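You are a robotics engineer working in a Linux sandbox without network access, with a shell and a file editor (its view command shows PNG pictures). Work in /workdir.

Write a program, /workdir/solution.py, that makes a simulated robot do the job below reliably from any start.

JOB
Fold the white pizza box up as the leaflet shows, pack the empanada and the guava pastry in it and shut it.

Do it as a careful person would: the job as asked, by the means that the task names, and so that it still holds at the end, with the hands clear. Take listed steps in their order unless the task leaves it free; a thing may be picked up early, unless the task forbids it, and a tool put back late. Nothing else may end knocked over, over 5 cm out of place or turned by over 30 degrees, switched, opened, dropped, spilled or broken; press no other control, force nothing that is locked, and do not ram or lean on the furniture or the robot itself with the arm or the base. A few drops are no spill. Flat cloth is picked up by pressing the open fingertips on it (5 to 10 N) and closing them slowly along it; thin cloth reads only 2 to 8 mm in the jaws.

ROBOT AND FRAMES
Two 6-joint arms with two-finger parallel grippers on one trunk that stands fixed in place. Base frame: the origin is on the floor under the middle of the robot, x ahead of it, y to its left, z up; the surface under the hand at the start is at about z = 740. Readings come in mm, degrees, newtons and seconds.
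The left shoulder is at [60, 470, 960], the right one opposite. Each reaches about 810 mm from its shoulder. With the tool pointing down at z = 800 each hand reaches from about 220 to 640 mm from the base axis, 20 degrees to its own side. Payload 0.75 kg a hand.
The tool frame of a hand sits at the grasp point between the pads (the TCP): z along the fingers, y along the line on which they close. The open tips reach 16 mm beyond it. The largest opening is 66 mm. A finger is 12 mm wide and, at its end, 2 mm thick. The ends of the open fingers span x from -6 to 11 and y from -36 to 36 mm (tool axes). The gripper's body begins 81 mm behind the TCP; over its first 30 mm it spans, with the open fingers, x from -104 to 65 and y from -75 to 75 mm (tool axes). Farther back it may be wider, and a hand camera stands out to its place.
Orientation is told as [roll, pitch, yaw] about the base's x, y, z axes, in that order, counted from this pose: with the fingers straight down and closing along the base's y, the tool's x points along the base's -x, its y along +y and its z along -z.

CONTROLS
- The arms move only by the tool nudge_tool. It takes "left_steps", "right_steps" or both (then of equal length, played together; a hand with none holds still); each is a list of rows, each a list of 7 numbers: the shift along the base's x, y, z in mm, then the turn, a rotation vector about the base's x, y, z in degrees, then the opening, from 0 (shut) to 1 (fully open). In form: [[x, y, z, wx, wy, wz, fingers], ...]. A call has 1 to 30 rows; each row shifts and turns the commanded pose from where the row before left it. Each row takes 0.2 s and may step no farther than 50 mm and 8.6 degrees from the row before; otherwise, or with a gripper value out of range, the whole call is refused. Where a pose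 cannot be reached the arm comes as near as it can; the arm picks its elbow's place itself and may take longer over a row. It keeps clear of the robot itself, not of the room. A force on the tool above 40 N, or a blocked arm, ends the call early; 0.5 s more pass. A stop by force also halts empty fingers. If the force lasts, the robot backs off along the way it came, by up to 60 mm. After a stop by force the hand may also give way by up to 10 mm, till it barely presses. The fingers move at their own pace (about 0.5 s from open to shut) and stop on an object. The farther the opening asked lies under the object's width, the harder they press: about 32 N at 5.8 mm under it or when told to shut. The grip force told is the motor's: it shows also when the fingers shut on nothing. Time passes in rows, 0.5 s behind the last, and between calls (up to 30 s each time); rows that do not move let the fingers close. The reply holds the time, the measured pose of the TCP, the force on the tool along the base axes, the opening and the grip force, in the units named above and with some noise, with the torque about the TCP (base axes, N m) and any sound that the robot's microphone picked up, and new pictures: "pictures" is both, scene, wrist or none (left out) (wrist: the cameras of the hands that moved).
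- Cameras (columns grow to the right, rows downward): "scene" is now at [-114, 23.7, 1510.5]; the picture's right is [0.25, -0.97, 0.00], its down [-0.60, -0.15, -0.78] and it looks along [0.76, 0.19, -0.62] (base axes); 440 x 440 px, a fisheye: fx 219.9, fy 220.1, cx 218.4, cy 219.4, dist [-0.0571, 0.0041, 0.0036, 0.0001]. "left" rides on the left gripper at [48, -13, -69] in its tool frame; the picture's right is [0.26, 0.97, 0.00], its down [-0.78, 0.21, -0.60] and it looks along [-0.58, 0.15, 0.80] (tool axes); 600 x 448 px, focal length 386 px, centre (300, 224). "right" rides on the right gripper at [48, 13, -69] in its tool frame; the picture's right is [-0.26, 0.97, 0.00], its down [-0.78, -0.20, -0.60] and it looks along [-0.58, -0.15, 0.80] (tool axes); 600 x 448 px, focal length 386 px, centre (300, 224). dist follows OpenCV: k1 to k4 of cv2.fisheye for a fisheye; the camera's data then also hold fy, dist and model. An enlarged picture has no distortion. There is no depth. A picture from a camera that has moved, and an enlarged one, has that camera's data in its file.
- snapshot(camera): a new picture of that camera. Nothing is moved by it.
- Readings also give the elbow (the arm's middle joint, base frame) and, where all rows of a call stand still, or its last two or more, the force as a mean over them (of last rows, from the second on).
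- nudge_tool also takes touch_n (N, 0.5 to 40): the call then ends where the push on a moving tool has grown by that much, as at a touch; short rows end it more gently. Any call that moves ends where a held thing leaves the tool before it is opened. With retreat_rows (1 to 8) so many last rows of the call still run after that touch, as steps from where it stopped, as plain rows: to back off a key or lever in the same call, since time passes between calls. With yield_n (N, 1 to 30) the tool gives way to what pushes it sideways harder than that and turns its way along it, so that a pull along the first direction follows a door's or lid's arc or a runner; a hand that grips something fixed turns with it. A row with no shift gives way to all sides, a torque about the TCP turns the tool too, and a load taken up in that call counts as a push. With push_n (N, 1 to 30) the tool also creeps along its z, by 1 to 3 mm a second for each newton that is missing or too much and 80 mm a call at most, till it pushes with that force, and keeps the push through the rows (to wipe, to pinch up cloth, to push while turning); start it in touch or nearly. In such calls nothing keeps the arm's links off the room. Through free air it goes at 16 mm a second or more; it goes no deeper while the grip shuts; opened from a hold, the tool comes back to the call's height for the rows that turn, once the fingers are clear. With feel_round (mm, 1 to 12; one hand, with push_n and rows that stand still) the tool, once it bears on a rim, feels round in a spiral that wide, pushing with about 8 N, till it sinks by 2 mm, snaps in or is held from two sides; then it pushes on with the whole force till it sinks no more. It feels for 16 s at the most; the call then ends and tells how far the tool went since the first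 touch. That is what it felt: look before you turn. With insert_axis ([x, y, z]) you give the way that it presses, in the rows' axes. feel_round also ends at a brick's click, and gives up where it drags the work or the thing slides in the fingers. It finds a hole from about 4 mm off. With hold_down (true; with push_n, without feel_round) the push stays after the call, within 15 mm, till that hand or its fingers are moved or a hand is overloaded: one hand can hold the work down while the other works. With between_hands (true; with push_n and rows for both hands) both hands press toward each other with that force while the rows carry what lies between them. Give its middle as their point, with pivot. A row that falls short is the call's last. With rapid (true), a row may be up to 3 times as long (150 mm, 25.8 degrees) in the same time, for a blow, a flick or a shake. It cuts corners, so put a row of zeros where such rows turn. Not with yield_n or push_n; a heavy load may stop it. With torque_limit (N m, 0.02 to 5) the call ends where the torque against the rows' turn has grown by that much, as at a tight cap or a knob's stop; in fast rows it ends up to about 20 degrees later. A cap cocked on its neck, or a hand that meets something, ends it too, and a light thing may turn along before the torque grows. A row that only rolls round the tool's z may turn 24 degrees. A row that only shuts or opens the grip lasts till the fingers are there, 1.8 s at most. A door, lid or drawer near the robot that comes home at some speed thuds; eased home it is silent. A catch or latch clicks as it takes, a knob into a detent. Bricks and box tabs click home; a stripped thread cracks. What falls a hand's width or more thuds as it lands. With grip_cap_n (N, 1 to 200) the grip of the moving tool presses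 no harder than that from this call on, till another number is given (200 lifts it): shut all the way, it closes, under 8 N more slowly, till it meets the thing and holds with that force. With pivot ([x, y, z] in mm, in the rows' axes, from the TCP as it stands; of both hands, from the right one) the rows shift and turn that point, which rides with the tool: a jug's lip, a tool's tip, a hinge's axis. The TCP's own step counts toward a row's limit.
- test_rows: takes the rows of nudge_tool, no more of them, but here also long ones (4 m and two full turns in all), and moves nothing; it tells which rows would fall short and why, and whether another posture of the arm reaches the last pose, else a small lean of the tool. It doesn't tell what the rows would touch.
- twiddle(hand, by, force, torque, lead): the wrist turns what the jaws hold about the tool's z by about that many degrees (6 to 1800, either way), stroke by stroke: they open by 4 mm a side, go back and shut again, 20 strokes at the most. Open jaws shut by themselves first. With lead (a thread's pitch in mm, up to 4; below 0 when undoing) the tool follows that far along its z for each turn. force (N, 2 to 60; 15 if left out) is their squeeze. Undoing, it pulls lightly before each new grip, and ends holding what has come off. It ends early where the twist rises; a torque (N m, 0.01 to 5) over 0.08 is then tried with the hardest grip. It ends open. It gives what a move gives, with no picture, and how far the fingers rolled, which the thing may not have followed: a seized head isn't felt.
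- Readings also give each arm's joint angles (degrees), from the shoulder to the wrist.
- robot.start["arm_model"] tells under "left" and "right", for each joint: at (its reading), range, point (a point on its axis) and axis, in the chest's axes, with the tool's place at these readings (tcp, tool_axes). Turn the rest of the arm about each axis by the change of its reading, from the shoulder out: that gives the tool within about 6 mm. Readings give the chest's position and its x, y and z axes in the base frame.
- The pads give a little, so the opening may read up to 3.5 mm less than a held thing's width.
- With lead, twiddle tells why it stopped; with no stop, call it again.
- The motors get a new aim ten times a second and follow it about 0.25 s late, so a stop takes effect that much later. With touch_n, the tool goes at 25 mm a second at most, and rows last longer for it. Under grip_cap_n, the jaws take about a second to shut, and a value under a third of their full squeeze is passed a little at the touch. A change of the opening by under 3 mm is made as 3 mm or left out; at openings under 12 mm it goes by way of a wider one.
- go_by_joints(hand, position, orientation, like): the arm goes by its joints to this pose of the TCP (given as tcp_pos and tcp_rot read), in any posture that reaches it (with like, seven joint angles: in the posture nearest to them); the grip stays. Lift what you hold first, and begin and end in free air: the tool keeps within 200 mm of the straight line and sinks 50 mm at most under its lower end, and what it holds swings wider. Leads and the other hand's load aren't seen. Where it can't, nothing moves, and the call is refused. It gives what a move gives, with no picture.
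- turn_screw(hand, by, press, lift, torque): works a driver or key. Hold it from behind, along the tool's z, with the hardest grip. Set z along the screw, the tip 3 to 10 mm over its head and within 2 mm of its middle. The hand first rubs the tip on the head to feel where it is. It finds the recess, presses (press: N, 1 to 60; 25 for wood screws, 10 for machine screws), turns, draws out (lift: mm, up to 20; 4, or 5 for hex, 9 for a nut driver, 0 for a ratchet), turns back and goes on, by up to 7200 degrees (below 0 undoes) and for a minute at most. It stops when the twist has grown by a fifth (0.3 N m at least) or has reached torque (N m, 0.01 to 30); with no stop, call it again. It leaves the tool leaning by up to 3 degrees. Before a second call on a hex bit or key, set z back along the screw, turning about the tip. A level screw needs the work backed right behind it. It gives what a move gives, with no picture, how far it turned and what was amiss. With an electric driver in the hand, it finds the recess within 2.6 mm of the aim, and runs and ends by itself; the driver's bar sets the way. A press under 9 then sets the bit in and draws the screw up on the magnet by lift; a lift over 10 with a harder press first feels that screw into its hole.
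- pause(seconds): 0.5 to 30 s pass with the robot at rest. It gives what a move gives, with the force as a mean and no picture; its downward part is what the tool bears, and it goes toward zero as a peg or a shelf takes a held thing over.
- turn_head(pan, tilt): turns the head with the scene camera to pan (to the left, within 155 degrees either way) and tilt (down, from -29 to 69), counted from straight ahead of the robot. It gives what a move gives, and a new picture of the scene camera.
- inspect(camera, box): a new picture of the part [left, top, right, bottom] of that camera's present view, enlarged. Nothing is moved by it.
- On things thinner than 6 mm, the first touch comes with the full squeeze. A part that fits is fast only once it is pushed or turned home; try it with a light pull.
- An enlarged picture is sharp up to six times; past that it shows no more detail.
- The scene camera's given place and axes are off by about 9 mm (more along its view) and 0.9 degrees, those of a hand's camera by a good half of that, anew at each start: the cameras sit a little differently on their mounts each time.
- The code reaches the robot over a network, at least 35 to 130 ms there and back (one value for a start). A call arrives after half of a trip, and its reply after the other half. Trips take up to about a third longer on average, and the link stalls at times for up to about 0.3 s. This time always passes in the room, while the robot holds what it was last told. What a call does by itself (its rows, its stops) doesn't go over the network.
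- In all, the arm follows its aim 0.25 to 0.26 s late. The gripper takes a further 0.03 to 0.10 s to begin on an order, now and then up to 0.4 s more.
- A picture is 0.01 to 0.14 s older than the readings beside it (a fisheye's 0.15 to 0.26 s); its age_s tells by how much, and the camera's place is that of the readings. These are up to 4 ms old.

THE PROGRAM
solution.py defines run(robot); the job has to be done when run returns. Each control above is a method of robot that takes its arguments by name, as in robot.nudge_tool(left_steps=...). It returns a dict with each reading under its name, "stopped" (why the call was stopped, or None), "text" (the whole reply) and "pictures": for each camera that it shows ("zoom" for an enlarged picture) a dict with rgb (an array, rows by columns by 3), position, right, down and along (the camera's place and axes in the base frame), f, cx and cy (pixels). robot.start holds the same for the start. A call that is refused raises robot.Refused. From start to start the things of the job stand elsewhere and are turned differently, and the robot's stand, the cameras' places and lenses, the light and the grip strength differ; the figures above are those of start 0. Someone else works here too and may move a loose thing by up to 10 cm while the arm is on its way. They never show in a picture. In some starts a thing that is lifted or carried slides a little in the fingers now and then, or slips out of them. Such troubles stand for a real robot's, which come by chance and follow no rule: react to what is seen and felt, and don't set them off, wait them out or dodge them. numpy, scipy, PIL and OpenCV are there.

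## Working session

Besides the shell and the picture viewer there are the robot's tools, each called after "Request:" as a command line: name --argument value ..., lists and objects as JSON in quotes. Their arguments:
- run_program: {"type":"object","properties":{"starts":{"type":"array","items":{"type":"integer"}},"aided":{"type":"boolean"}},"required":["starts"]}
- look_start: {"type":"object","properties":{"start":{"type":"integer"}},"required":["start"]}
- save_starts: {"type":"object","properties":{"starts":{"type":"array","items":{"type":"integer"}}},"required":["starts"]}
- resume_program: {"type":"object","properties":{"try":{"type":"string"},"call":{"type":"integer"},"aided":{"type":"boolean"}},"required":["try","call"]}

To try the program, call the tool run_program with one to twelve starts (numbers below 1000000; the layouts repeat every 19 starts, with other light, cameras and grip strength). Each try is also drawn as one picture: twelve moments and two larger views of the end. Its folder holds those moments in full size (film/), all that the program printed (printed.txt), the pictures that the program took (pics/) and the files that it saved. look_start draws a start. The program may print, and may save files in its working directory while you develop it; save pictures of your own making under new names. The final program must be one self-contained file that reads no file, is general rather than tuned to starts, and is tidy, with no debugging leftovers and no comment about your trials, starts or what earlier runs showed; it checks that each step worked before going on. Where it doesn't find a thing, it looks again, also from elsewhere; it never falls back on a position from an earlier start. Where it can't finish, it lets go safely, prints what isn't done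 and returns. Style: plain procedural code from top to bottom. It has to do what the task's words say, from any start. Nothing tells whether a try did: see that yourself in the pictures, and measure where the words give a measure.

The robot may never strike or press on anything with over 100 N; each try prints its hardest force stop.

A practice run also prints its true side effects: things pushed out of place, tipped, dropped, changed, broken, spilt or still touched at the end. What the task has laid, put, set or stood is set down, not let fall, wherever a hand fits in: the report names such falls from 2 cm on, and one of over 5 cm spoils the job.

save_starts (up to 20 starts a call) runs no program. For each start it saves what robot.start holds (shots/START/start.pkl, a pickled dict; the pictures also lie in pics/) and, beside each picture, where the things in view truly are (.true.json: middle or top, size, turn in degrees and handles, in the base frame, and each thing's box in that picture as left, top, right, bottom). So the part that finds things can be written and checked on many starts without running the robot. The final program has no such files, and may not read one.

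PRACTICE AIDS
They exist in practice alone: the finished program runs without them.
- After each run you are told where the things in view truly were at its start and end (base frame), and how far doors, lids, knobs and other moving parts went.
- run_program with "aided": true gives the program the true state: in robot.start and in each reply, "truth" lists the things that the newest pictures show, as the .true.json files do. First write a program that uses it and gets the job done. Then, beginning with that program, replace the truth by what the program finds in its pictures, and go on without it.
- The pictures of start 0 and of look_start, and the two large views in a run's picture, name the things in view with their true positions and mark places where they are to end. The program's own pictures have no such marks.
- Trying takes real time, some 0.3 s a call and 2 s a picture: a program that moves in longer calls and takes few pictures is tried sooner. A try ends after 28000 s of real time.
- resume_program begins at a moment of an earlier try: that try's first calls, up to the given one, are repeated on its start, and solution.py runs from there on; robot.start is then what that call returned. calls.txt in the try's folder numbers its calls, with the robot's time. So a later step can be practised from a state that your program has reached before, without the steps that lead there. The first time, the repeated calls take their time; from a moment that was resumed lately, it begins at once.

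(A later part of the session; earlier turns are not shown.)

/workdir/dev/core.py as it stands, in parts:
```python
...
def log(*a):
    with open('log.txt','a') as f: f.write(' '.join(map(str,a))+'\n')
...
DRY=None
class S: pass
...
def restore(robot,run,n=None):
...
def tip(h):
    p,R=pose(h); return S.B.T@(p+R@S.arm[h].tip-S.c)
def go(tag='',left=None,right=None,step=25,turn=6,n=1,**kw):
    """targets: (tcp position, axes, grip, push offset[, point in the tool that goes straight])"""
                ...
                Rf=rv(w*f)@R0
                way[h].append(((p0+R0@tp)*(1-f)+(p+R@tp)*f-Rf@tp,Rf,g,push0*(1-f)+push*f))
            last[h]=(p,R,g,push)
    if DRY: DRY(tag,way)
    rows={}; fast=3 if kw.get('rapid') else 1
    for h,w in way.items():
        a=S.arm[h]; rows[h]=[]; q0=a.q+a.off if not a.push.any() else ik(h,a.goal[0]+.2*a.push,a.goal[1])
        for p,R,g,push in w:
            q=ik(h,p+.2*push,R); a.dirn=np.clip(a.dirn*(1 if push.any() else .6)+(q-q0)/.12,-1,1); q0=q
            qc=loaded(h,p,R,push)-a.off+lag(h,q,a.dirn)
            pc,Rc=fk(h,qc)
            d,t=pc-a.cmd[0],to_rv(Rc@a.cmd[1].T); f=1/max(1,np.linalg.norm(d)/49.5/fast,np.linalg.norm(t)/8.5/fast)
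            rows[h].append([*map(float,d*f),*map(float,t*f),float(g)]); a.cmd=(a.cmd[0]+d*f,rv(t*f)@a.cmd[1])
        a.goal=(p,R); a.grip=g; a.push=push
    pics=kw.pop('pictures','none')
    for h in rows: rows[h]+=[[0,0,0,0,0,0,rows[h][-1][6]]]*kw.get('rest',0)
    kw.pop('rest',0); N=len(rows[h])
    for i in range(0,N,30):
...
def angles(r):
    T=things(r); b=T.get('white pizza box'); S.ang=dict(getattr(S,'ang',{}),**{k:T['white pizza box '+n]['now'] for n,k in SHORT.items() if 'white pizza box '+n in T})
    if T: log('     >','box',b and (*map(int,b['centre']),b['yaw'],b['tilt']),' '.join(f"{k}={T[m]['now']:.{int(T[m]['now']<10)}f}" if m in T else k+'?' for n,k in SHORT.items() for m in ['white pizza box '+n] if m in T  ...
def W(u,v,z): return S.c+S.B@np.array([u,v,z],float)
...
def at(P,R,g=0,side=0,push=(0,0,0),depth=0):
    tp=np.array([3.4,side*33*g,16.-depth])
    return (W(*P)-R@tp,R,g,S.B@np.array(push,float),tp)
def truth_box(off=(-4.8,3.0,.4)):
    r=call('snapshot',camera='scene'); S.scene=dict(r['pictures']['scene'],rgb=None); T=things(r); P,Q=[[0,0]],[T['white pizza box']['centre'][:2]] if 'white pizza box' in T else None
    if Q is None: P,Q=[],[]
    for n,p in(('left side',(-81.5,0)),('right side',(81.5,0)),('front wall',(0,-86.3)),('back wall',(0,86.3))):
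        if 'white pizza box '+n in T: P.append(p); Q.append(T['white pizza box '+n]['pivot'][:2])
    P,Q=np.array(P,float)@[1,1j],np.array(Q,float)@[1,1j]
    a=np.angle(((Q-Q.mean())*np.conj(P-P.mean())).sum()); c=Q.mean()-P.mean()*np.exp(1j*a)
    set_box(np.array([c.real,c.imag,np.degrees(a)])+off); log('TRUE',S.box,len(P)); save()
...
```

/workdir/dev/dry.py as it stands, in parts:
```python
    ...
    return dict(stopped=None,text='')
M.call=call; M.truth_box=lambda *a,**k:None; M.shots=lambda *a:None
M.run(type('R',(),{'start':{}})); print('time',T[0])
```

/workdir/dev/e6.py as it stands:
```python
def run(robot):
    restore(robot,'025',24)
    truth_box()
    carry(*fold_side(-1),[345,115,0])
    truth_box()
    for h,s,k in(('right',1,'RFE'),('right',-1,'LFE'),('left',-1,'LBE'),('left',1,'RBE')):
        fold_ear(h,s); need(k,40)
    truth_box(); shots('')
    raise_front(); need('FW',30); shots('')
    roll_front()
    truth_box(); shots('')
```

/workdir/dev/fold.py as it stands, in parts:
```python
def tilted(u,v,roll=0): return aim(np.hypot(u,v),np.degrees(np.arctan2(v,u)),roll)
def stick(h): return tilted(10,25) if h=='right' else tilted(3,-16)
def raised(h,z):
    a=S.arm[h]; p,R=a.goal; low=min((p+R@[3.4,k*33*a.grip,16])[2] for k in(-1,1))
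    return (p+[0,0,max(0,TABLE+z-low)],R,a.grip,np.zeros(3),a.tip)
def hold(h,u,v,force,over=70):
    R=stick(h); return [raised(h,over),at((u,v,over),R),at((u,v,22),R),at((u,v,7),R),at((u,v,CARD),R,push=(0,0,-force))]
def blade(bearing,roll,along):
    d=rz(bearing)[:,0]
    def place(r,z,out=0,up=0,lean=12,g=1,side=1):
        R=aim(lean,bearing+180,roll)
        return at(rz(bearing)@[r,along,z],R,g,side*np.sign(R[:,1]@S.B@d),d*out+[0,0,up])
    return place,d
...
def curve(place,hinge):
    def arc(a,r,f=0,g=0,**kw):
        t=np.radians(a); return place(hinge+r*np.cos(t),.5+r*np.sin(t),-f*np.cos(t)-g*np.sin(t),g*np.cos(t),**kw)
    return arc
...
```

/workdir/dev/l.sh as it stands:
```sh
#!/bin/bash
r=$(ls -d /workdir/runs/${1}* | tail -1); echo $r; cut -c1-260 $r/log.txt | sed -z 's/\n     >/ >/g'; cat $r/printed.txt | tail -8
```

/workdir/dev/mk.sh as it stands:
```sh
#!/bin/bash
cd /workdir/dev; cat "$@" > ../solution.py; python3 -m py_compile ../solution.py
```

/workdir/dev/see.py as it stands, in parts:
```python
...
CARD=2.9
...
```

```bash
cd /workdir/dev; cat > e7.py <<'E'
def trial(lean,double):
    log('=== lean',lean,'double',double)
    truth_box()
    pl,d=blade(180,90,20); h='left'
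    place=lambda *a,**k: pl(*a,lean=lean,**k)
    go('',left=[raised('left',25),place(140,25),place(138,12)],right=hold('right',10,-55,24)[-1 if S.arm['right'].push.any() else 0:],step=35,turn=8)
    go('land',step=10,left=[place(138,4),place(138,.5,0,-3)])
    go('push',n=3,left=place(129,.5,-8,-2))
    edge,z0=tip(h)@d,tip(h)[2]
    if double:
        go('tap',n=2,left=place(edge,4,-9))
        edge=tip(h)@d
        go('down',n=2,left=place(edge,1.5,-5))
        go('out',n=2,left=[place(edge+5,2),place(edge+5,z0,0,-6)])
        go('push',n=4,left=place(edge-1.5,z0,-9,-5))
        edge=tip(h)@d
    arc=curve(place,edge-1-47.5)
    for a in(4,8,12,16,21,28):
        go('a%d'%a,n=2,left=arc(a,47.5,9,0))
        if a>7 and S.ang['LS']<2: break
    go('out',n=2,left=place(140,20))
    return S.ang['LS']>3
def run(robot):
    restore(robot,'025',24)
    go('',left=raised('left',75)); truth_box()
    go('',left=blade(180,90,20)[0](138,75),step=35,turn=8)
    for lean,double in((12,0),(4,0),(22,0),(12,1),(6,1)):
        if trial(lean,double): break
E
./mk.sh core.py see.py cal.py fold.py e7.py
```

```text
(no output)
```

Request:
resume_program --try "025_start9" --call 24 --aided true

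```text
start 9: the program crashed; ended at 52 s after 5 calls; force stops 1, the hardest at 40 N; side effects: none; picture: runs/030_start9/film.png
truly, at the start (base frame, mm): white pizza box middle [366.0, 150.0, 741.0], turned -13.0 degrees; empanada middle [306.0, -184.0, 755.0], turned -84.0 degrees; white pizza box inside top [367.0, 152.0, 743.0], turned -13.0 degrees; guava pastry middle [406.0, -183.0, 755.0], turned -94.0 degrees; small baking sheet middle [356.0, -184.0, 744.0], turned -90.0 degrees; white pizza box inner wall middle [330.0, -11.0, 741.0], turned to 0.0 degrees (shut 90.0, open 0.0); white pizza box wall top middle [336.0, 16.0, 741.0], turned to -0.0 degrees (shut 90.0, open 0.0); white pizza box front wall middle [342.0, 42.0, 741.0], turned to -0.0 degrees (shut 90.0, open 0.0); white pizza box right front ear middle [444.0, 17.0, 741.0], turned to -0.0 degrees (shut 90.0, open 0.0); white pizza box left side middle [263.0, 174.0, 741.0], turned to 0.0 degrees (shut 90.0, open 0.0); white pizza box left front ear middle [239.0, 64.0, 741.0], turned to -0.0 degrees (shut 90.0, open 0.0); white pizza box back wall middle [391.0, 258.0, 741.0], turned to -0.0 degrees (shut 90.0, open 0.0); white pizza box right side middle [469.0, 127.0, 741.0], turned to 0.0 degrees (shut 90.0, open 0.0); white pizza box left back ear middle [288.0, 281.0, 741.0], turned to 0.0 degrees (shut 90.0, open 0.0); white pizza box right back ear middle [494.0, 235.0, 741.0], turned to 0.0 degrees (shut 90.0, open 0.0); white pizza box lid middle [414.0, 361.0, 741.0], turned to 0.0 degrees (shut 90.0, open 0.0)
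truly, at the end (base frame, mm): white pizza box middle [404.0, 148.0, 742.0], turned 0.0 degrees; empanada middle [306.0, -184.0, 755.0], turned -84.0 degrees; white pizza box inside top [404.0, 150.0, 743.0], turned 0.0 degrees; guava pastry middle [406.0, -183.0, 755.0], turned -94.0 degrees; white pizza box left front ear middle [298.0, 36.0, 742.0], turned to 0.0 degrees (shut 90.0, open 0.0); white pizza box left side middle [298.0, 149.0, 742.0], turned to 0.1 degrees (shut 90.0, open 0.0); white pizza box front wall middle [403.0, 37.0, 742.0], turned to 0.0 degrees (shut 90.0, open 0.0); white pizza box wall top middle [403.0, 10.0, 742.0], turned to 0.8 degrees (shut 90.0, open 0.0); white pizza box left back ear middle [299.0, 259.0, 742.0], turned to 0.3 degrees (shut 90.0, open 0.0); white pizza box back wall middle [405.0, 259.0, 742.0], turned to -0.1 degrees (shut 90.0, open 0.0); white pizza box inner wall middle [403.0, -17.0, 742.0], turned to -0.0 degrees (shut 90.0, open 0.0); white pizza box right side middle [492.0, 148.0, 765.0], turned to 75.5 degrees (shut 90.0, open 0.0); white pizza box right back ear middle [493.0, 258.0, 765.0], turned to -0.8 degrees (shut 90.0, open 0.0); white pizza box left lid wing middle [310.0, 368.0, 742.0], turned to 0.3 degrees (shut 90.0, open 0.0); white pizza box lid middle [405.0, 364.0, 741.0], turned to 0.1 degrees (shut 90.0, open 0.0); white pizza box right lid wing middle [501.0, 367.0, 742.0], turned to 0.2 degrees (shut 90.0, open 0.0)
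truly, parts that move: white pizza box inner wall turns from 90 (shut) to 0 (open) degrees: 0 at the start, 0 to 0 on the way, -0 at the end; white pizza box wall top turns from 90 (shut) to 0 (open) degrees: -0 at the start, -0 to 0.8 on the way, 0.8 at the end; white pizza box front wall turns from 90 (shut) to 0 (open) degrees: -0 at the start, -0 to -0 on the way, 0 at the end; white pizza box right front ear turns from 90 (shut) to 0 (open) degrees: -0 at the start, -0 to -0 on the way, -0 at the end; white pizza box left side turns from 90 (shut) to 0 (open) degrees: 0 at the start, 0 to 0.1 on the way, 0.1 at the end; white pizza box left front ear turns from 90 (shut) to 0 (open) degrees: -0 at the start, -0 to -0 on the way, 0 at the end; white pizza box back wall turns from 90 (shut) to 0 (open) degrees: -0 at the start, -0.1 to -0 on the way, -0.1 at the end; white pizza box right side turns from 90 (shut) to 0 (open) degrees: 0 at the start, 0 to 75.5 on the way, 75.5 at the end
Traceback (most recent call last):
  File "solution.py", line 426, in run
    if trial(lean,double): break
       ~~~~~^^^^^^^^^^^^^
  File "solution.py", line 404, in trial
    go('',left=[raised('left',25),place(140,25),place(138,12)],right=hold('right',10,-55,24)[-1 if S.arm['right'].push.any() else 0:],step=35,turn=8)
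    ~~^^^^^^^^^^^^^^^^^^^^^^^^^^^^^^^^^^^^^^^^^^^^^^^^^^^^^^^^^^^^^^^^^^^^^^^^^^^^^^^^^^^^^^^^^^^^^^^^^^^^^^^^^^^^^^^^^^^^^^^^^^^^^^^^^^^^^^^^^^^^^^^
  File "solution.py", line 123, in go
    if r['stopped'] and not kw.get('touch_n'): raise Exception('stopped')
                                               ^^^^^^^^^^^^^^^^^^^^^^^^^^
Exception: stopped
```

```bash
cd /workdir/dev; ./l.sh
```

```text
/workdir/runs/030_start9
TRUE [399.6 151.4   0.1] 5
=== lean 12 double 0
TRUE [399.6 151.4   0.1] 5
   text: ['stopped in row 3 (left hand): the force on the tool passed its limit at 40 N (the readings are from after the stop) (hand on the other arm); the commanded pose is now the measured one']
       ~~~~~^^^^^^^^^^^^^
  File "solution.py", line 404, in trial
    go('',left=[raised('left',25),place(140,25),place(138,12)],right=hold('right',10,-55,24)[-1 if S.arm['right'].push.any() else 0:],step=35,turn=8)
    ~~^^^^^^^^^^^^^^^^^^^^^^^^^^^^^^^^^^^^^^^^^^^^^^^^^^^^^^^^^^^^^^^^^^^^^^^^^^^^^^^^^^^^^^^^^^^^^^^^^^^^^^^^^^^^^^^^^^^^^^^^^^^^^^^^^^^^^^^^^^^^^^^
  File "solution.py", line 123, in go
    if r['stopped'] and not kw.get('touch_n'): raise Exception('stopped')
                                               ^^^^^^^^^^^^^^^^^^^^^^^^^^
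Exception: stopped
```

```bash
cd /workdir/dev; sed -i 's/blade(180,90,20)/blade(180,90,35)/g; s/hold(.right.,10,-55,24)/hold("right",0,-55,24)/; s/^def run(robot)/def main(robot)/' e7.py; sed -i 's/^def run(robot)/def main(robot)/' e6.py
cat >> core.py <<'E'
def run(robot):
    try: main(robot)
    except Exception as e:
        import traceback; log('CRASH',repr(e),[(f.name,f.lineno) for f in traceback.extract_tb(e.__traceback__)])
        if DRY: raise
E
sed -i 's/M.call=call;/M.call=call; S.ang=__import__("collections").defaultdict(lambda:2.5);/' dry.py
./mk.sh core.py see.py cal.py fold.py e7.py; python3 dry.py 515 v | head -12 | cut -c1-150
```

```text
  0.0         n1   gap  91  | l r523 pl256 st16 lo153 q[ 33  41  72   2  70 122]
  0.8         n6   gap   2! | l r496 pl50 st40 lo155 q[ 62  21 107 -15  47 161]
  2.6         n7   gap   2! | l r405 pl16 st196 lo95 q[ 62  29 109 -18  38 165] | r r565 pl90 st59 lo63 q[57 60 54  8 40 52]
  4.6 land    n2   gap  11! | l r398 pl15 st193 lo84 q[ 62  31 109 -18  36 166]
  5.6 push    n3   gap   2! | l r403 pl18 st184 lo84 q[ 61  31 108 -18  36 165]
  6.8 a4      n2   gap   3! | l r403 pl25 st184 lo86 q[ 61  31 108 -18  37 164]
  7.8 a8      n2   gap   5! | l r403 pl25 st184 lo89 q[ 61  30 108 -17  37 164]
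  8.8 a12     n2   gap   5! | l r404 pl26 st185 lo92 q[ 61  30 108 -17  38 164]
  9.8 a16     n2   gap   5! | l r404 pl27 st185 lo95 q[ 60  30 108 -17  38 163]
 10.8 a21     n2   gap   4! | l r405 pl29 st185 lo99 q[ 60  29 107 -17  39 163]
 11.8 a28     n2   gap   1! | l r406 pl32 st184 lo104 q[ 60  28 107 -16  40 162]
 12.8 out     n2   gap   7! | l r402 pl18 st192 lo103 q[ 62  28 109 -17  39 165]
```

```bash
cd /workdir/dev; sed -i 's/blade(180,90,35)/blade(180,90,-35)/g' e7.py; ./mk.sh core.py see.py cal.py fold.py e7.py; python3 dry.py 515 | head -8 | cut -c1-150
```

```text
  0.8         n6   gap  15! | l r489 pl50 st40 lo155 q[ 56  12 122 -15  41 158]
 24.2         n5   gap  48  | l r356 pl1! st194 lo95 q[  62   21  128  -44   28 -169]! | r r564 pl134 st59 lo63 q[57 60 54  8 40 52]
 25.8 land    n2   gap  56  | l r319 pl1! st200 lo83 q[  62   23  128  -47   27 -166]
 26.8 push    n3   gap  51  | l r323 pl4! st191 lo83 q[  61   23  127  -47   27 -168]
 30.0 a12     n2   gap  52  | l r324 pl12 st191 lo92 q[  60   21  127  -44   28 -171]!
 31.0 a16     n2   gap  53  | l r325 pl13 st192 lo95 q[  60   21  127  -43   28 -172]!
 32.0 a21     n2   gap  54  | l r325 pl14 st192 lo98 q[  60   20  126  -43   29 -173]!
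 33.0 a28     n2   gap  54  | l r327 pl15 st191 lo103 q[  60   20  126  -41   29 -175]!
```

Request:
resume_program --try "025_start9" --call 24 --aided true

```text
start 9: the program ran to its end; ended at 70 s after 22 calls; force stops 1, the hardest at 40 N; side effects: takeout is still touched; picture: runs/031_start9/film.png
truly, at the start (base frame, mm): white pizza box middle [366.0, 150.0, 741.0], turned -13.0 degrees; empanada middle [306.0, -184.0, 755.0], turned -84.0 degrees; white pizza box inside top [367.0, 152.0, 743.0], turned -13.0 degrees; guava pastry middle [406.0, -183.0, 755.0], turned -94.0 degrees; small baking sheet middle [356.0, -184.0, 744.0], turned -90.0 degrees; white pizza box inner wall middle [330.0, -11.0, 741.0], turned to 0.0 degrees (shut 90.0, open 0.0); white pizza box wall top middle [336.0, 16.0, 741.0], turned to -0.0 degrees (shut 90.0, open 0.0); white pizza box front wall middle [342.0, 42.0, 741.0], turned to -0.0 degrees (shut 90.0, open 0.0); white pizza box right front ear middle [444.0, 17.0, 741.0], turned to -0.0 degrees (shut 90.0, open 0.0); white pizza box left side middle [263.0, 174.0, 741.0], turned to 0.0 degrees (shut 90.0, open 0.0); white pizza box left front ear middle [239.0, 64.0, 741.0], turned to -0.0 degrees (shut 90.0, open 0.0); white pizza box back wall middle [391.0, 258.0, 741.0], turned to -0.0 degrees (shut 90.0, open 0.0); white pizza box right side middle [469.0, 127.0, 741.0], turned to 0.0 degrees (shut 90.0, open 0.0); white pizza box left back ear middle [288.0, 281.0, 741.0], turned to 0.0 degrees (shut 90.0, open 0.0); white pizza box right back ear middle [494.0, 235.0, 741.0], turned to 0.0 degrees (shut 90.0, open 0.0); white pizza box lid middle [414.0, 361.0, 741.0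], turned to 0.0 degrees (shut 90.0, open 0.0)
truly, at the end (base frame, mm): white pizza box middle [411.0, 150.0, 741.0], turned -2.0 degrees; empanada middle [306.0, -184.0, 755.0], turned -84.0 degrees; white pizza box inside top [411.0, 151.0, 743.0], turned -2.0 degrees; guava pastry middle [406.0, -183.0, 755.0], turned -94.0 degrees; white pizza box front wall middle [407.0, 39.0, 742.0], turned to 0.2 degrees (shut 90.0, open 0.0); white pizza box left side middle [306.0, 154.0, 742.0], turned to 0.0 degrees (shut 90.0, open 0.0); white pizza box left back ear middle [311.0, 264.0, 742.0], turned to 0.3 degrees (shut 90.0, open 0.0); white pizza box right front ear middle [494.0, 34.0, 765.0], turned to -0.8 degrees (shut 90.0, open 0.0); white pizza box inner wall middle [404.0, -15.0, 742.0], turned to -0.0 degrees (shut 90.0, open 0.0); white pizza box right side middle [499.0, 146.0, 765.0], turned to 75.3 degrees (shut 90.0, open 0.0); white pizza box left front ear middle [301.0, 42.0, 742.0], turned to 0.0 degrees (shut 90.0, open 0.0); white pizza box back wall middle [416.0, 260.0, 741.0], turned to 0.0 degrees (shut 90.0, open 0.0); white pizza box left lid wing middle [325.0, 373.0, 742.0], turned to 0.3 degrees (shut 90.0, open 0.0); white pizza box right back ear middle [504.0, 256.0, 765.0], turned to -0.8 degrees (shut 90.0, open 0.0); white pizza box lid middle [421.0, 366.0, 741.0], turned to -0.0 degrees (shut 90.0, open 0.0); small baking sheet middle [356.0, -184.0, 744.0], turned -90.0 degrees
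truly, parts that move: white pizza box inner wall turns from 90 (shut) to 0 (open) degrees: 0 at the start, 0 to 0 on the way, -0 at the end; white pizza box wall top turns from 90 (shut) to 0 (open) degrees: -0 at the start, -0 to 0.8 on the way, 0.8 at the end; white pizza box front wall turns from 90 (shut) to 0 (open) degrees: -0 at the start, -0 to 0.2 on the way, 0.2 at the end; white pizza box right front ear turns from 90 (shut) to 0 (open) degrees: -0 at the start, -0.8 to -0 on the way, -0.8 at the end; white pizza box left side turns from 90 (shut) to 0 (open) degrees: 0 at the start, 0 to 9.1 on the way, 0 at the end; white pizza box left front ear turns from 90 (shut) to 0 (open) degrees: -0 at the start, -0 to -0 on the way, 0 at the end; white pizza box back wall turns from 90 (shut) to 0 (open) degrees: -0 at the start, -0.1 to 0.1 on the way, 0 at the end; white pizza box right side turns from 90 (shut) to 0 (open) degrees: 0 at the start, 0 to 75.5 on the way, 75.3 at the end
```

```bash
cd /workdir/dev; ./l.sh | sed 's/ RS=7[56]//; s/ w66 r3..//'
```

```text
/workdir/runs/031_start9
TRUE [399.6 151.4   0.1] 5
=== lean 12 double 0
TRUE [399.6 151.4   0.1] 5
30 land l at -137.2,34.8,0.7 err 0.8,-0.2,0.2 F -1,1,8  > box (405, 149, 741, 0.0, 0)
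31 push l at -129.4,36.5,0.9 err -0.4,1.5,0.4 F -13,9,6  > box (406, 150, 741, -1.0, 0)
32 a4 l at -127.2,37.5,4.0 err 1.0,2.5,0.1 F -6,3,-9  > box (408, 150, 741, -1.0, 0) LS=3.4
33 a8 l at -126.7,37.8,6.0 err 1.2,2.8,-1.1 F -8,2,-9  > box (408, 150, 741, -1.0, 0) LS=5.9
34 a12 l at -120.5,36.2,14.5 err 6.8,1.2,4.1 F -1,2,-6  > box (408, 150, 741, -1.0, 0)
35 out l at -139.6,35.0,21.3 err 0.4,-0.0,1.3 F 4,-7,-6  > box (409, 150, 741, -1.0, 0)
=== lean 4 double 0
TRUE [403.8 152.8  -1.1] 5
38 land l at -138.1,35.0,0.5 err -0.1,0.0,0.0 F -4,4,10  > box (409, 150, 741, -1.0, 0)
39 push l at -129.7,36.4,0.6 err -0.7,1.4,0.1 F -13,6,4  > box (409, 150, 741, -2.0, 0)
40 a4 l at -127.6,37.9,2.6 err 1.0,2.9,-1.2 F -8,1,-9  > box (411, 150, 741, -2.0, 0) LS=2.4
41 a8 l at -127.3,37.9,5.5 err 1.0,2.9,-1.6 F -7,-0,-8  > box (411, 150, 741, -2.0, 0) LS=5.8
42 a12 l at -126.8,38.0,8.6 err 0.9,3.0,-1.8 F -6,-0,-9  > box (411, 150, 741, -2.0, 0) LS=9.1
43 a16 l at -118.5,35.8,16.7 err 8.3,0.8,3.1 F -2,2,-7  > box (411, 150, 741, -2.0, 0)
44 out l at -139.7,35.7,20.2 err 0.3,0.7,0.2 F 5,-5,-7  > box (411, 150, 741, -2.0, 0)
=== lean 22 double 0
TRUE [406.6 153.4  -2. ] 5
   text: ['stopped in row 3 (right hand): the force on the tool passed its limit at 40 N (the readings are from after the stop); the commanded pose is now the measured one']
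CRASH Exception('stopped') [('run', 170), ('main', 431), ('trial', 409), ('go', 123)]
```

```bash
cd /workdir/dev; python3 - <<'E'
s=open('e7.py').read()
s=s.replace("""right=hold("right",0,-55,24)[-1 if S.arm['right'].push.any() else 0:]""","""right=None if S.arm['right'].push.any() else hold("right",0,-55,22)""")
s=s.replace("((12,0),(4,0),(22,0),(12,1),(6,1))","((12,1),(7,1),(3,1),(17,1))")
s=s.replace("go('tap',n=2,left=place(edge,4,-9))","go('tap',n=2,left=place(edge,3.5,-9))")
open('e7.py','w').write(s)
s=open('core.py').read()
s=s.replace("abs(T[m]['now'])>.85","abs(T[m]['now'])>(.85 if k!='LS' else .05)")
open('core.py','w').write(s)
E
./mk.sh core.py see.py cal.py fold.py e7.py
```

```text
(no output)
```

Request:
resume_program --try "025_start9" --call 24 --aided true

```text
start 9: the program ran to its end; ended at 106 s after 54 calls; force stops 0; side effects: takeout is still touched; picture: runs/032_start9/film.png
truly, at the start (base frame, mm): white pizza box middle [366.0, 150.0, 741.0], turned -13.0 degrees; empanada middle [306.0, -184.0, 755.0], turned -84.0 degrees; white pizza box inside top [367.0, 152.0, 743.0], turned -13.0 degrees; guava pastry middle [406.0, -183.0, 755.0], turned -94.0 degrees; small baking sheet middle [356.0, -184.0, 744.0], turned -90.0 degrees; white pizza box inner wall middle [330.0, -11.0, 741.0], turned to 0.0 degrees (shut 90.0, open 0.0); white pizza box wall top middle [336.0, 16.0, 741.0], turned to -0.0 degrees (shut 90.0, open 0.0); white pizza box front wall middle [342.0, 42.0, 741.0], turned to -0.0 degrees (shut 90.0, open 0.0); white pizza box right front ear middle [444.0, 17.0, 741.0], turned to -0.0 degrees (shut 90.0, open 0.0); white pizza box left side middle [263.0, 174.0, 741.0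], turned to 0.0 degrees (shut 90.0, open 0.0); white pizza box left front ear middle [239.0, 64.0, 741.0], turned to -0.0 degrees (shut 90.0, open 0.0); white pizza box back wall middle [391.0, 258.0, 741.0], turned to -0.0 degrees (shut 90.0, open 0.0); white pizza box right side middle [469.0, 127.0, 741.0], turned to 0.0 degrees (shut 90.0, open 0.0); white pizza box left back ear middle [288.0, 281.0, 741.0], turned to 0.0 degrees (shut 90.0, open 0.0); white pizza box right back ear middle [494.0, 235.0, 741.0], turned to 0.0 degrees (shut 90.0, open 0.0); white pizza box lid middle [414.0, 361.0, 741.0], turned to 0.0 degrees (shut 90.0, open 0.0)
truly, at the end (base frame, mm): white pizza box middle [420.0, 148.0, 741.0], turned -7.0 degrees; empanada middle [306.0, -184.0, 755.0], turned -84.0 degrees; white pizza box inside top [420.0, 149.0, 743.0], turned -7.0 degrees; guava pastry middle [406.0, -183.0, 755.0], turned -94.0 degrees; white pizza box front wall middle [407.0, 38.0, 742.0], turned to 0.1 degrees (shut 90.0, open 0.0); white pizza box left side middle [315.0, 161.0, 742.0], turned to 0.6 degrees (shut 90.0, open 0.0); white pizza box inner wall middle [400.0, -16.0, 742.0], turned to -0.0 degrees (shut 90.0, open 0.0); white pizza box right side middle [507.0, 137.0, 765.0], turned to 75.3 degrees (shut 90.0, open 0.0); white pizza box left front ear middle [302.0, 49.0, 742.0], turned to 0.0 degrees (shut 90.0, open 0.0); white pizza box back wall middle [434.0, 258.0, 741.0], turned to 0.0 degrees (shut 90.0, open 0.0); white pizza box left lid wing middle [352.0, 377.0, 742.0], turned to 0.2 degrees (shut 90.0, open 0.0); white pizza box right back ear middle [521.0, 246.0, 765.0], turned to -0.8 degrees (shut 90.0, open 0.0); white pizza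 box lid middle [447.0, 362.0, 741.0], turned to -0.0 degrees (shut 90.0, open 0.0); small baking sheet middle [356.0, -184.0, 744.0], turned -90.0 degrees; white pizza box right lid wing middle [542.0, 354.0, 742.0], turned to 0.2 degrees (shut 90.0, open 0.0); pizza box leaflet middle [715.0, 100.0, 873.0], turned -88.0 degrees
truly, parts that move: white pizza box inner wall turns from 90 (shut) to 0 (open) degrees: 0 at the start, 0 to 0 on the way, -0 at the end; white pizza box wall top turns from 90 (shut) to 0 (open) degrees: -0 at the start, -0 to 0.8 on the way, 0.8 at the end; white pizza box front wall turns from 90 (shut) to 0 (open) degrees: -0 at the start, -0 to 0.1 on the way, 0.1 at the end; white pizza box right front ear turns from 90 (shut) to 0 (open) degrees: -0 at the start, -0 to -0 on the way, -0 at the end; white pizza box left side turns from 90 (shut) to 0 (open) degrees: 0 at the start, 0 to 12.8 on the way, 0.6 at the end; white pizza box left front ear turns from 90 (shut) to 0 (open) degrees: -0 at the start, -0 to -0 on the way, 0 at the end; white pizza box back wall turns from 90 (shut) to 0 (open) degrees: -0 at the start, -0.1 to -0 on the way, 0 at the end; white pizza box right side turns from 90 (shut) to 0 (open) degrees: 0 at the start, 0 to 75.5 on the way, 75.3 at the end
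```

```bash
cd /workdir/dev; ./l.sh | sed 's/ RS=7[56]//; s/ w66 r3..//'
```

```text
/workdir/runs/032_start9
TRUE [399.6 151.4   0.1] 5
=== lean 12 double 1
TRUE [399.6 151.4   0.1] 5
30 land l at -138.4,36.3,0.7 err -0.4,1.3,0.2 F -6,6,10  > box (405, 150, 741, 0.0, 0) LS=0.1
31 push l at -129.9,37.5,0.9 err -0.9,2.5,0.4 F -14,8,8  > box (405, 150, 741, 0.0, 0)
32 tap l at -128.3,38.1,2.6 err 1.6,3.1,-0.9 F -3,-2,-8  > box (407, 150, 741, -1.0, 0) LS=1.8
33 down l at -127.9,38.2,1.0 err 0.4,3.2,-0.5 F -9,6,6  > box (407, 150, 741, -1.0, 0)
34 out l at -134.6,35.8,1.0 err -1.3,0.8,0.1 F -0,0,12  > box (407, 150, 741, -1.0, 0)
35 push l at -127.7,36.6,0.9 err -0.8,1.6,-0.0 F -12,5,7  > box (407, 150, 741, -1.0, 0)
36 a4 l at -125.6,38.0,3.0 err 0.9,3.0,-0.8 F -6,2,-9  > box (409, 150, 741, -1.0, 0) LS=2.4
37 a8 l at -125.1,38.2,6.4 err 1.1,3.2,-0.7 F -6,0,-9  > box (410, 150, 741, -2.0, 0) LS=6.3
38 a12 l at -119.8,36.9,13.2 err 5.8,1.9,2.8 F -1,0,-6  > box (410, 150, 741, -2.0, 0)
39 out l at -139.3,34.6,20.8 err 0.7,-0.4,0.8 F 6,-7,-6  > box (410, 150, 741, -2.0, 0)
=== lean 7 double 1
TRUE [404.8 153.4  -1.3] 5
42 land l at -138.0,35.9,0.6 err 0.0,0.9,0.1 F -2,4,10  > box (410, 150, 741, -2.0, 0)
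43 push l at -130.1,35.9,0.8 err -1.1,0.9,0.3 F -12,4,5  > box (410, 150, 741, -2.0, 0)
44 tap l at -128.6,36.9,3.4 err 1.5,1.9,-0.1 F -3,-3,-8  > box (411, 150, 741, -3.0, 0) LS=3.0
45 down l at -128.2,36.9,1.0 err 0.4,1.9,-0.5 F -9,6,6  > box (411, 150, 741, -3.0, 0) LS=0.4
46 out l at -133.7,36.1,0.4 err -0.1,1.1,-0.4 F -0,0,17  > box (411, 150, 741, -3.0, 0) LS=0.2
47 push l at -128.2,36.4,0.8 err -1.1,1.4,0.1 F -13,4,8  > box (411, 150, 741, -3.0, 0) LS=0.2
48 a4 l at -126.2,37.9,3.4 err 0.9,2.9,-0.4 F -5,-2,-9  > box (413, 150, 741, -3.0, 0) LS=3.2
49 a8 l at -125.1,38.2,5.8 err 1.6,3.2,-1.3 F -6,-1,-9  > box (414, 149, 741, -4.0, 0) LS=6.4
50 a12 l at -124.7,38.1,8.7 err 1.5,3.1,-1.7 F -6,-0,-10  > box (414, 149, 741, -4.0, 0) LS=9.2
51 a16 l at -116.9,35.2,17.9 err 8.4,0.2,4.3 F -0,-1,-7  > box (414, 149, 741, -4.0, 0)
52 out l at -138.5,35.9,20.9 err 1.5,0.9,0.9 F 6,-6,-7  > box (414, 149, 741, -4.0, 0)
=== lean 3 double 1
TRUE [408.8 152.4  -3.3] 5
55 land l at -137.9,36.6,0.5 err 0.1,1.6,0.0 F -7,7,10  > box (414, 149, 741, -4.0, 0)
56 push l at -130.1,36.8,0.7 err -1.1,1.8,0.2 F -15,7,5  > box (414, 149, 741, -4.0, 0)
57 tap l at -129.7,36.6,3.0 err 0.4,1.6,-0.5 F -1,-4,-9  > box (414, 149, 741, -4.0, 0) LS=2.9
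58 down l at -130.0,37.0,1.6 err -0.3,2.0,0.1 F -4,1,3  > box (414, 149, 741, -4.0, 0) LS=1.2
59 out l at -134.9,37.2,0.4 err -0.1,2.2,-0.3 F -1,1,16  > box (414, 149, 741, -4.0, 0) LS=0.6
60 push l at -129.6,37.1,0.3 err -1.4,2.1,-0.3 F -18,8,10  > box (414, 149, 741, -4.0, 0) LS=0.6
61 a4 l at -128.1,38.2,2.8 err 0.4,3.2,-1.0 F -7,1,-9  > box (415, 149, 741, -4.0, 0) LS=3.0
62 a8 l at -127.6,38.5,5.5 err 0.6,3.5,-1.6 F -8,3,-9  > box (415, 149, 741, -5.0, 0) LS=6.5
63 a12 l at -127.5,38.3,8.1 err 0.0,3.3,-2.3 F -7,1,-11  > box (416, 149, 741, -5.0, 0) LS=9.6
64 a16 l at -126.7,38.7,10.7 err 0.0,3.7,-2.9 F -7,2,-11  > box (416, 149, 741, -5.0, 0) LS=13
65 a21 l at -119.3,37.1,19.5 err 6.2,2.1,1.9 F -1,1,-6  > box (417, 149, 741, -5.0, 0)
66 out l at -138.5,35.8,19.6 err 1.5,0.8,-0.4 F 7,-7,-5  > box (417, 149, 741, -5.0, 0)
=== lean 17 double 1
TRUE [411.8 152.   -4.5] 5
69 land l at -138.2,36.7,0.9 err -0.2,1.7,0.4 F 0,2,13 w65 r323  > box (417, 149, 741, -5.0, 0)
70 push l at -131.1,36.0,1.0 err -2.1,1.0,0.5 F -17,6,12  > box (417, 149, 741, -5.0, 0)
71 tap l at -129.9,36.3,3.9 err 1.2,1.3,0.4 F -0,-6,-9  > box (418, 148, 741, -6.0, 0) LS=3.2
72 down l at -130.2,36.6,1.9 err -0.3,1.6,0.4 F -5,-0,5  > box (418, 148, 741, -6.0, 0) LS=0.9
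73 out l at -135.5,36.4,0.9 err -0.5,1.4,-0.0 F -1,-0,11 w65 r325  > box (418, 148, 741, -6.0, 0) LS=0.7
74 push l at -129.7,36.1,1.3 err -1.3,1.1,0.3 F -16,5,12  > box (418, 148, 741, -6.0, 0) LS=0.7
75 a4 l at -128.0,36.9,2.7 err 0.6,1.9,-1.2 F -3,-3,-9  > box (419, 148, 741, -7.0, 0) LS=2.4
76 a8 l at -126.9,37.8,6.5 err 1.3,2.8,-0.6 F -7,0,-9  > box (420, 148, 741, -7.0, 0) LS=6.8
77 a12 l at -121.7,36.2,13.8 err 6.0,1.2,3.4 F -1,1,-4  > box (420, 148, 741, -7.0, 0) LS=0.6
78 out l at -139.6,35.9,21.4 err 0.4,0.9,1.4 F 6,-5,-7  > box (420, 148, 741, -7.0, 0) LS=0.6
```

```bash
cd /workdir/dev; python3 - <<'E'
s=open('core.py').read()
s=s.replace("""a.dirn=np.clip(a.dirn*(1 if push.any() else .6)+(q-q0)/.12,-1,1); q0=q
""","""keep=.6 if not push.any() else 1 if abs(q-q0).max()>.001 else [0,1,0,0,0,0]
            a.dirn=np.clip(a.dirn*keep+(q-q0)/.12,-1,1); q0=q
""")
open('core.py','w').write(s)
s=open('fold.py').read()
s=s.replace("""def hold(h,u,v,force,over=70):
    R=stick(h); return [raised(h,over),at((u,v,over),R),at((u,v,22),R),at((u,v,7),R),at((u,v,CARD),R,push=(0,0,-force))]""","""def hold(h,u,v,force,over=70,R=None):
    R=stick(h) if R is None else R
    return [raised(h,over),at((u,v,over),R),at((u,v,22),R),at((u,v,7),R)]+[at((u,v,CARD),R,push=(0,0,-force))]*2""")
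open('fold.py','w').write(s)
open('e7.py','w').write('''def trial(l0,l1,f,give):
    log('=== lean',l0,l1,'f',f,give)
    truth_box()
    pl,d=blade(180,90,-5); h='left'
    place=lambda *a,lean=l0,**k: pl(*a,lean=lean,**k)
    go('',left=[raised('left',25),place(140,25),place(138,12)],step=35,turn=8)
    go('land',step=10,left=[place(138,4),place(138,.5,0,-3)])
    go('push',n=3,left=place(129,.5,-8,-2))
    edge,z0=tip(h)@d,tip(h)[2]
    arc=curve(place,edge-47.5)
    for a in(4,8,12,16,22,30):
        go('a%d'%a,n=2,left=arc(a,47.5-give*min(1,a/12)**.7,f,0,lean=l1))
        if a>7 and S.ang['LS']<2: break
    go('out',n=2,left=place(140,20))
    return S.ang['LS']>3
def main(robot):
    restore(robot,'025',24)
    go('',left=raised('left',75)); truth_box()
    go('h',left=blade(180,90,-5)[0](138,75,lean=6),right=hold("right",5,-42,22,45,tilted(0,36)),step=35,turn=8)
    for x in((6,3,10,3),(6,2,12,5),(6,0,14,7)):
        if trial(*x): break
''')
E
./mk.sh core.py see.py cal.py fold.py e7.py; python3 dry.py 515 v| head -13 | cut -c1-150
```

```text
  0.0         n1   gap  91  | l r523 pl256 st16 lo153 q[ 33  41  72   2  70 122]
  0.8 h       n13  gap   3! | l r495 pl56 st37 lo154 q[ 56  18 113  -7  46 151] | r r570 pl90 st27 lo51 q[52 63 51 33 41 32]
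  4.0         n4   gap  37  | l r383 pl26 st192 lo93 q[ 56  26 115  -8  36 153]
  5.4 land    n2   gap  34  | l r376 pl24 st188 lo82 q[ 56  28 115  -9  34 153]
  6.4 push    n3   gap  26  | l r381 pl27 st179 lo82 q[ 55  29 113  -9  35 152]
  7.6 a4      n2   gap  21  | l r389 pl36 st173 lo83 q[ 53  29 112  -4  38 146]
  8.6 a8      n2   gap  21  | l r389 pl41 st173 lo85 q[ 53  29 111  -4  38 146]
  9.6 a12     n2   gap  21  | l r390 pl42 st172 lo88 q[ 53  28 111  -4  39 146]
 10.6 a16     n2   gap  21  | l r391 pl44 st172 lo91 q[ 53  28 111  -4  39 146]
 11.6 a22     n2   gap  22  | l r392 pl46 st172 lo95 q[ 53  27 111  -4  40 146]
 12.6 a30     n2   gap  24  | l r394 pl50 st171 lo100 q[ 52  27 110  -4  41 145]
 13.6 out     n2   gap  31  | l r384 pl29 st184 lo101 q[ 56  25 115  -8  37 153]
 14.6         n3   gap  37  | l r376 pl26 st192 lo93 q[ 56  26 115  -8  36 153]
```

```bash
cd /workdir/dev; python3 - <<'E'
s=open('e7.py').read()
s=s.replace("""(138,75,lean=6),right=hold""","""(138,75,lean=6),step=35,turn=8); go('h',right=hold""")
open('e7.py','w').write(s)
E
./mk.sh core.py see.py cal.py fold.py e7.py; python3 dry.py 515 | head -13 | cut -c1-150
```

```text
  0.8 h       n6   gap   3! | l r495 pl56 st37 lo154 q[ 56  18 113  -7  46 151]
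  2.6 h       n8   gap   4! | r r570 pl90 st27 lo51 q[52 63 51 33 41 32]
 30.2 a8      n2   gap  15! | l r398 pl48 st163 lo83 q[ 52  30 109   0  41 142]
 31.2 a12     n2   gap  14! | l r399 pl51 st162 lo86 q[ 51  30 109   0  41 141]
 32.2 a16     n2   gap  15! | l r400 pl53 st162 lo88 q[ 51  30 109   0  42 141]
time 36.2
```

Request:
resume_program --try "025_start9" --call 24 --aided true

```text
start 9: the program ran to its end; ended at 52 s after 4 calls; force stops 1, the hardest at 40 N; side effects: none; picture: runs/033_start9/film.png
truly, at the start (base frame, mm): white pizza box middle [366.0, 150.0, 741.0], turned -13.0 degrees; empanada middle [306.0, -184.0, 755.0], turned -84.0 degrees; white pizza box inside top [367.0, 152.0, 743.0], turned -13.0 degrees; guava pastry middle [406.0, -183.0, 755.0], turned -94.0 degrees; small baking sheet middle [356.0, -184.0, 744.0], turned -90.0 degrees; white pizza box inner wall middle [330.0, -11.0, 741.0], turned to 0.0 degrees (shut 90.0, open 0.0); white pizza box wall top middle [336.0, 16.0, 741.0], turned to -0.0 degrees (shut 90.0, open 0.0); white pizza box front wall middle [342.0, 42.0, 741.0], turned to -0.0 degrees (shut 90.0, open 0.0); white pizza box right front ear middle [444.0, 17.0, 741.0], turned to -0.0 degrees (shut 90.0, open 0.0); white pizza box left side middle [263.0, 174.0, 741.0], turned to 0.0 degrees (shut 90.0, open 0.0); white pizza box left front ear middle [239.0, 64.0, 741.0], turned to -0.0 degrees (shut 90.0, open 0.0); white pizza box back wall middle [391.0, 258.0, 741.0], turned to -0.0 degrees (shut 90.0, open 0.0); white pizza box right side middle [469.0, 127.0, 741.0], turned to 0.0 degrees (shut 90.0, open 0.0); white pizza box left back ear middle [288.0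, 281.0, 741.0], turned to 0.0 degrees (shut 90.0, open 0.0); white pizza box right back ear middle [494.0, 235.0, 741.0], turned to 0.0 degrees (shut 90.0, open 0.0); white pizza box lid middle [414.0, 361.0, 741.0], turned to 0.0 degrees (shut 90.0, open 0.0)
truly, at the end (base frame, mm): white pizza box middle [404.0, 148.0, 742.0], turned 0.0 degrees; empanada middle [306.0, -184.0, 755.0], turned -84.0 degrees; white pizza box inside top [404.0, 150.0, 743.0], turned 0.0 degrees; guava pastry middle [406.0, -183.0, 755.0], turned -94.0 degrees; white pizza box left side middle [298.0, 149.0, 742.0], turned to 0.1 degrees (shut 90.0, open 0.0); white pizza box left front ear middle [298.0, 36.0, 742.0], turned to 0.0 degrees (shut 90.0, open 0.0); white pizza box left back ear middle [299.0, 259.0, 742.0], turned to 0.3 degrees (shut 90.0, open 0.0); white pizza box front wall middle [403.0, 37.0, 742.0], turned to 0.0 degrees (shut 90.0, open 0.0); white pizza box back wall middle [405.0, 259.0, 742.0], turned to -0.1 degrees (shut 90.0, open 0.0); white pizza box inner wall middle [403.0, -17.0, 742.0], turned to -0.0 degrees (shut 90.0, open 0.0); white pizza box right side middle [492.0, 148.0, 765.0], turned to 75.5 degrees (shut 90.0, open 0.0); white pizza box left lid wing middle [310.0, 368.0, 742.0], turned to 0.3 degrees (shut 90.0, open 0.0); white pizza box lid middle [405.0, 364.0, 741.0], turned to 0.1 degrees (shut 90.0, open 0.0); white pizza box right lid wing middle [501.0, 367.0, 742.0], turned to 0.2 degrees (shut 90.0, open 0.0); small baking sheet middle [356.0, -184.0, 744.0], turned -90.0 degrees; white pizza box lid flap middle [406.0, 465.0, 742.0], turned to 0.6 degrees (shut 90.0, open 0.0)
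truly, parts that move: white pizza box inner wall turns from 90 (shut) to 0 (open) degrees: 0 at the start, 0 to 0 on the way, -0 at the end; white pizza box wall top turns from 90 (shut) to 0 (open) degrees: -0 at the start, -0 to 0.8 on the way, 0.8 at the end; white pizza box front wall turns from 90 (shut) to 0 (open) degrees: -0 at the start, -0 to -0 on the way, 0 at the end; white pizza box right front ear turns from 90 (shut) to 0 (open) degrees: -0 at the start, -0 to -0 on the way, -0 at the end; white pizza box left side turns from 90 (shut) to 0 (open) degrees: 0 at the start, 0 to 0.1 on the way, 0.1 at the end; white pizza box left front ear turns from 90 (shut) to 0 (open) degrees: -0 at the start, -0 to -0 on the way, 0 at the end; white pizza box back wall turns from 90 (shut) to 0 (open) degrees: -0 at the start, -0.1 to -0 on the way, -0.1 at the end; white pizza box right side turns from 90 (shut) to 0 (open) degrees: 0 at the start, 0 to 75.5 on the way, 75.5 at the end
```

```bash
cd /workdir/dev; ./l.sh | sed 's/ RS=7[56]//; s/ w66 r3..//'
```

```text
/workdir/runs/033_start9
TRUE [399.6 151.4   0.1] 5
27 h l at -113.6,19.2,73.6 err 24.4,14.2,-1.4 F 27,4,-7  > box (404, 148, 742, 0.0, 0) LS=0.1
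   text: ['stopped in row 4 (right hand): the force on the tool passed its limit at 40 N (the readings are from after the stop) (hand on the other arm); the commanded pose is now the measured one']
28 h r at -85.9,-32.3,61.5 err 0.0,0.0,0.0 F 3,11,-2 w0 r544 STOP > box (404, 148, 742, 0.0, 0) LS=0.1
CRASH Exception('stopped') [('run', 171), ('main', 424), ('go', 124)]
```

```bash
cd /workdir/dev; python3 - <<'E'
s=open('e7.py').read()
s=s.replace("""    go('',left=raised('left',75)); truth_box()
""","""    go('',left=raised('left',75),right=at((5,-110,60),tilted(0,36)),step=35,turn=8); truth_box()
""").replace("""go('h',left=blade(180,90,-5)[0](138,75,lean=6),step=35,turn=8)""","""go('h',left=[blade(180,90,-5)[0](138,z,lean=6) for z in(75,20)],step=35,turn=8)""").replace("22,45,tilted","22,30,tilted")
open('e7.py','w').write(s)
E
./mk.sh core.py see.py cal.py fold.py e7.py; python3 dry.py 515 | head -13 | cut -c1-150
```

```text
 30.8 a8      n2   gap  15! | l r398 pl48 st163 lo83 q[ 52  30 109   0  41 142]
 31.8 a12     n2   gap  14! | l r399 pl51 st162 lo86 q[ 51  30 109   0  41 141]
 32.8 a16     n2   gap  15! | l r400 pl53 st162 lo88 q[ 51  30 109   0  42 141]
time 36.8
```

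Request:
resume_program --try "025_start9" --call 24 --aided true

```text
start 9: the program ran to its end; ended at 74 s after 25 calls; force stops 0; side effects: takeout is still touched; picture: runs/034_start9/film.png
truly, at the start (base frame, mm): white pizza box middle [366.0, 150.0, 741.0], turned -13.0 degrees; empanada middle [306.0, -184.0, 755.0], turned -84.0 degrees; white pizza box inside top [367.0, 152.0, 743.0], turned -13.0 degrees; guava pastry middle [406.0, -183.0, 755.0], turned -94.0 degrees; small baking sheet middle [356.0, -184.0, 744.0], turned -90.0 degrees; white pizza box inner wall middle [330.0, -11.0, 741.0], turned to 0.0 degrees (shut 90.0, open 0.0); white pizza box wall top middle [336.0, 16.0, 741.0], turned to -0.0 degrees (shut 90.0, open 0.0); white pizza box front wall middle [342.0, 42.0, 741.0], turned to -0.0 degrees (shut 90.0, open 0.0); white pizza box right front ear middle [444.0, 17.0, 741.0], turned to -0.0 degrees (shut 90.0, open 0.0); white pizza box left side middle [263.0, 174.0, 741.0], turned to 0.0 degrees (shut 90.0, open 0.0); white pizza box left front ear middle [239.0, 64.0, 741.0], turned to -0.0 degrees (shut 90.0, open 0.0); white pizza box back wall middle [391.0, 258.0, 741.0], turned to -0.0 degrees (shut 90.0, open 0.0); white pizza box right side middle [469.0, 127.0, 741.0], turned to 0.0 degrees (shut 90.0, open 0.0); white pizza box left back ear middle [288.0, 281.0, 741.0], turned to 0.0 degrees (shut 90.0, open 0.0); white pizza box right back ear middle [494.0, 235.0, 741.0], turned to 0.0 degrees (shut 90.0, open 0.0); white pizza box lid middle [414.0, 361.0, 741.0], turned to 0.0 degrees (shut 90.0, open 0.0)
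truly, at the end (base frame, mm): white pizza box middle [412.0, 148.0, 741.0], turned -3.0 degrees; empanada middle [306.0, -184.0, 755.0], turned -84.0 degrees; white pizza box inside top [412.0, 150.0, 743.0], turned -3.0 degrees; guava pastry middle [406.0, -183.0, 755.0], turned -94.0 degrees; white pizza box left side middle [307.0, 154.0, 743.0], turned to 3.8 degrees (shut 90.0, open 0.0); white pizza box front wall middle [407.0, 38.0, 742.0], turned to 0.3 degrees (shut 90.0, open 0.0); white pizza box right side middle [500.0, 144.0, 765.0], turned to 75.3 degrees (shut 90.0, open 0.0); white pizza box inner wall middle [404.0, -17.0, 742.0], turned to -0.0 degrees (shut 90.0, open 0.0); white pizza box left back ear middle [313.0, 264.0, 743.0], turned to 0.3 degrees (shut 90.0, open 0.0); white pizza box left front ear middle [301.0, 42.0, 743.0], turned to 0.0 degrees (shut 90.0, open 0.0); white pizza box back wall middle [418.0, 259.0, 741.0], turned to 0.0 degrees (shut 90.0, open 0.0); white pizza box right back ear middle [506.0, 254.0, 765.0], turned to -0.8 degrees (shut 90.0, open 0.0); white pizza box left lid wing middle [328.0, 372.0, 742.0], turned to 0.3 degrees (shut 90.0, open 0.0); white pizza box lid middle [424.0, 364.0, 741.0], turned to -0.0 degrees (shut 90.0, open 0.0); small baking sheet middle [356.0, -184.0, 744.0], turned -90.0 degrees; pizza box leaflet middle [715.0, 100.0, 873.0], turned -88.0 degrees
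truly, parts that move: white pizza box inner wall turns from 90 (shut) to 0 (open) degrees: 0 at the start, 0 to 0 on the way, -0 at the end; white pizza box wall top turns from 90 (shut) to 0 (open) degrees: -0 at the start, -0 to 0.8 on the way, 0.8 at the end; white pizza box front wall turns from 90 (shut) to 0 (open) degrees: -0 at the start, -0 to 0.3 on the way, 0.3 at the end; white pizza box right front ear turns from 90 (shut) to 0 (open) degrees: -0 at the start, -0.8 to -0 on the way, -0.8 at the end; white pizza box left side turns from 90 (shut) to 0 (open) degrees: 0 at the start, 0 to 20 on the way, 3.8 at the end; white pizza box left front ear turns from 90 (shut) to 0 (open) degrees: -0 at the start, -0 to -0 on the way, 0 at the end; white pizza box back wall turns from 90 (shut) to 0 (open) degrees: -0 at the start, -0.1 to 0.4 on the way, 0 at the end; white pizza box right side turns from 90 (shut) to 0 (open) degrees: 0 at the start, 0 to 75.5 on the way, 75.3 at the end
```

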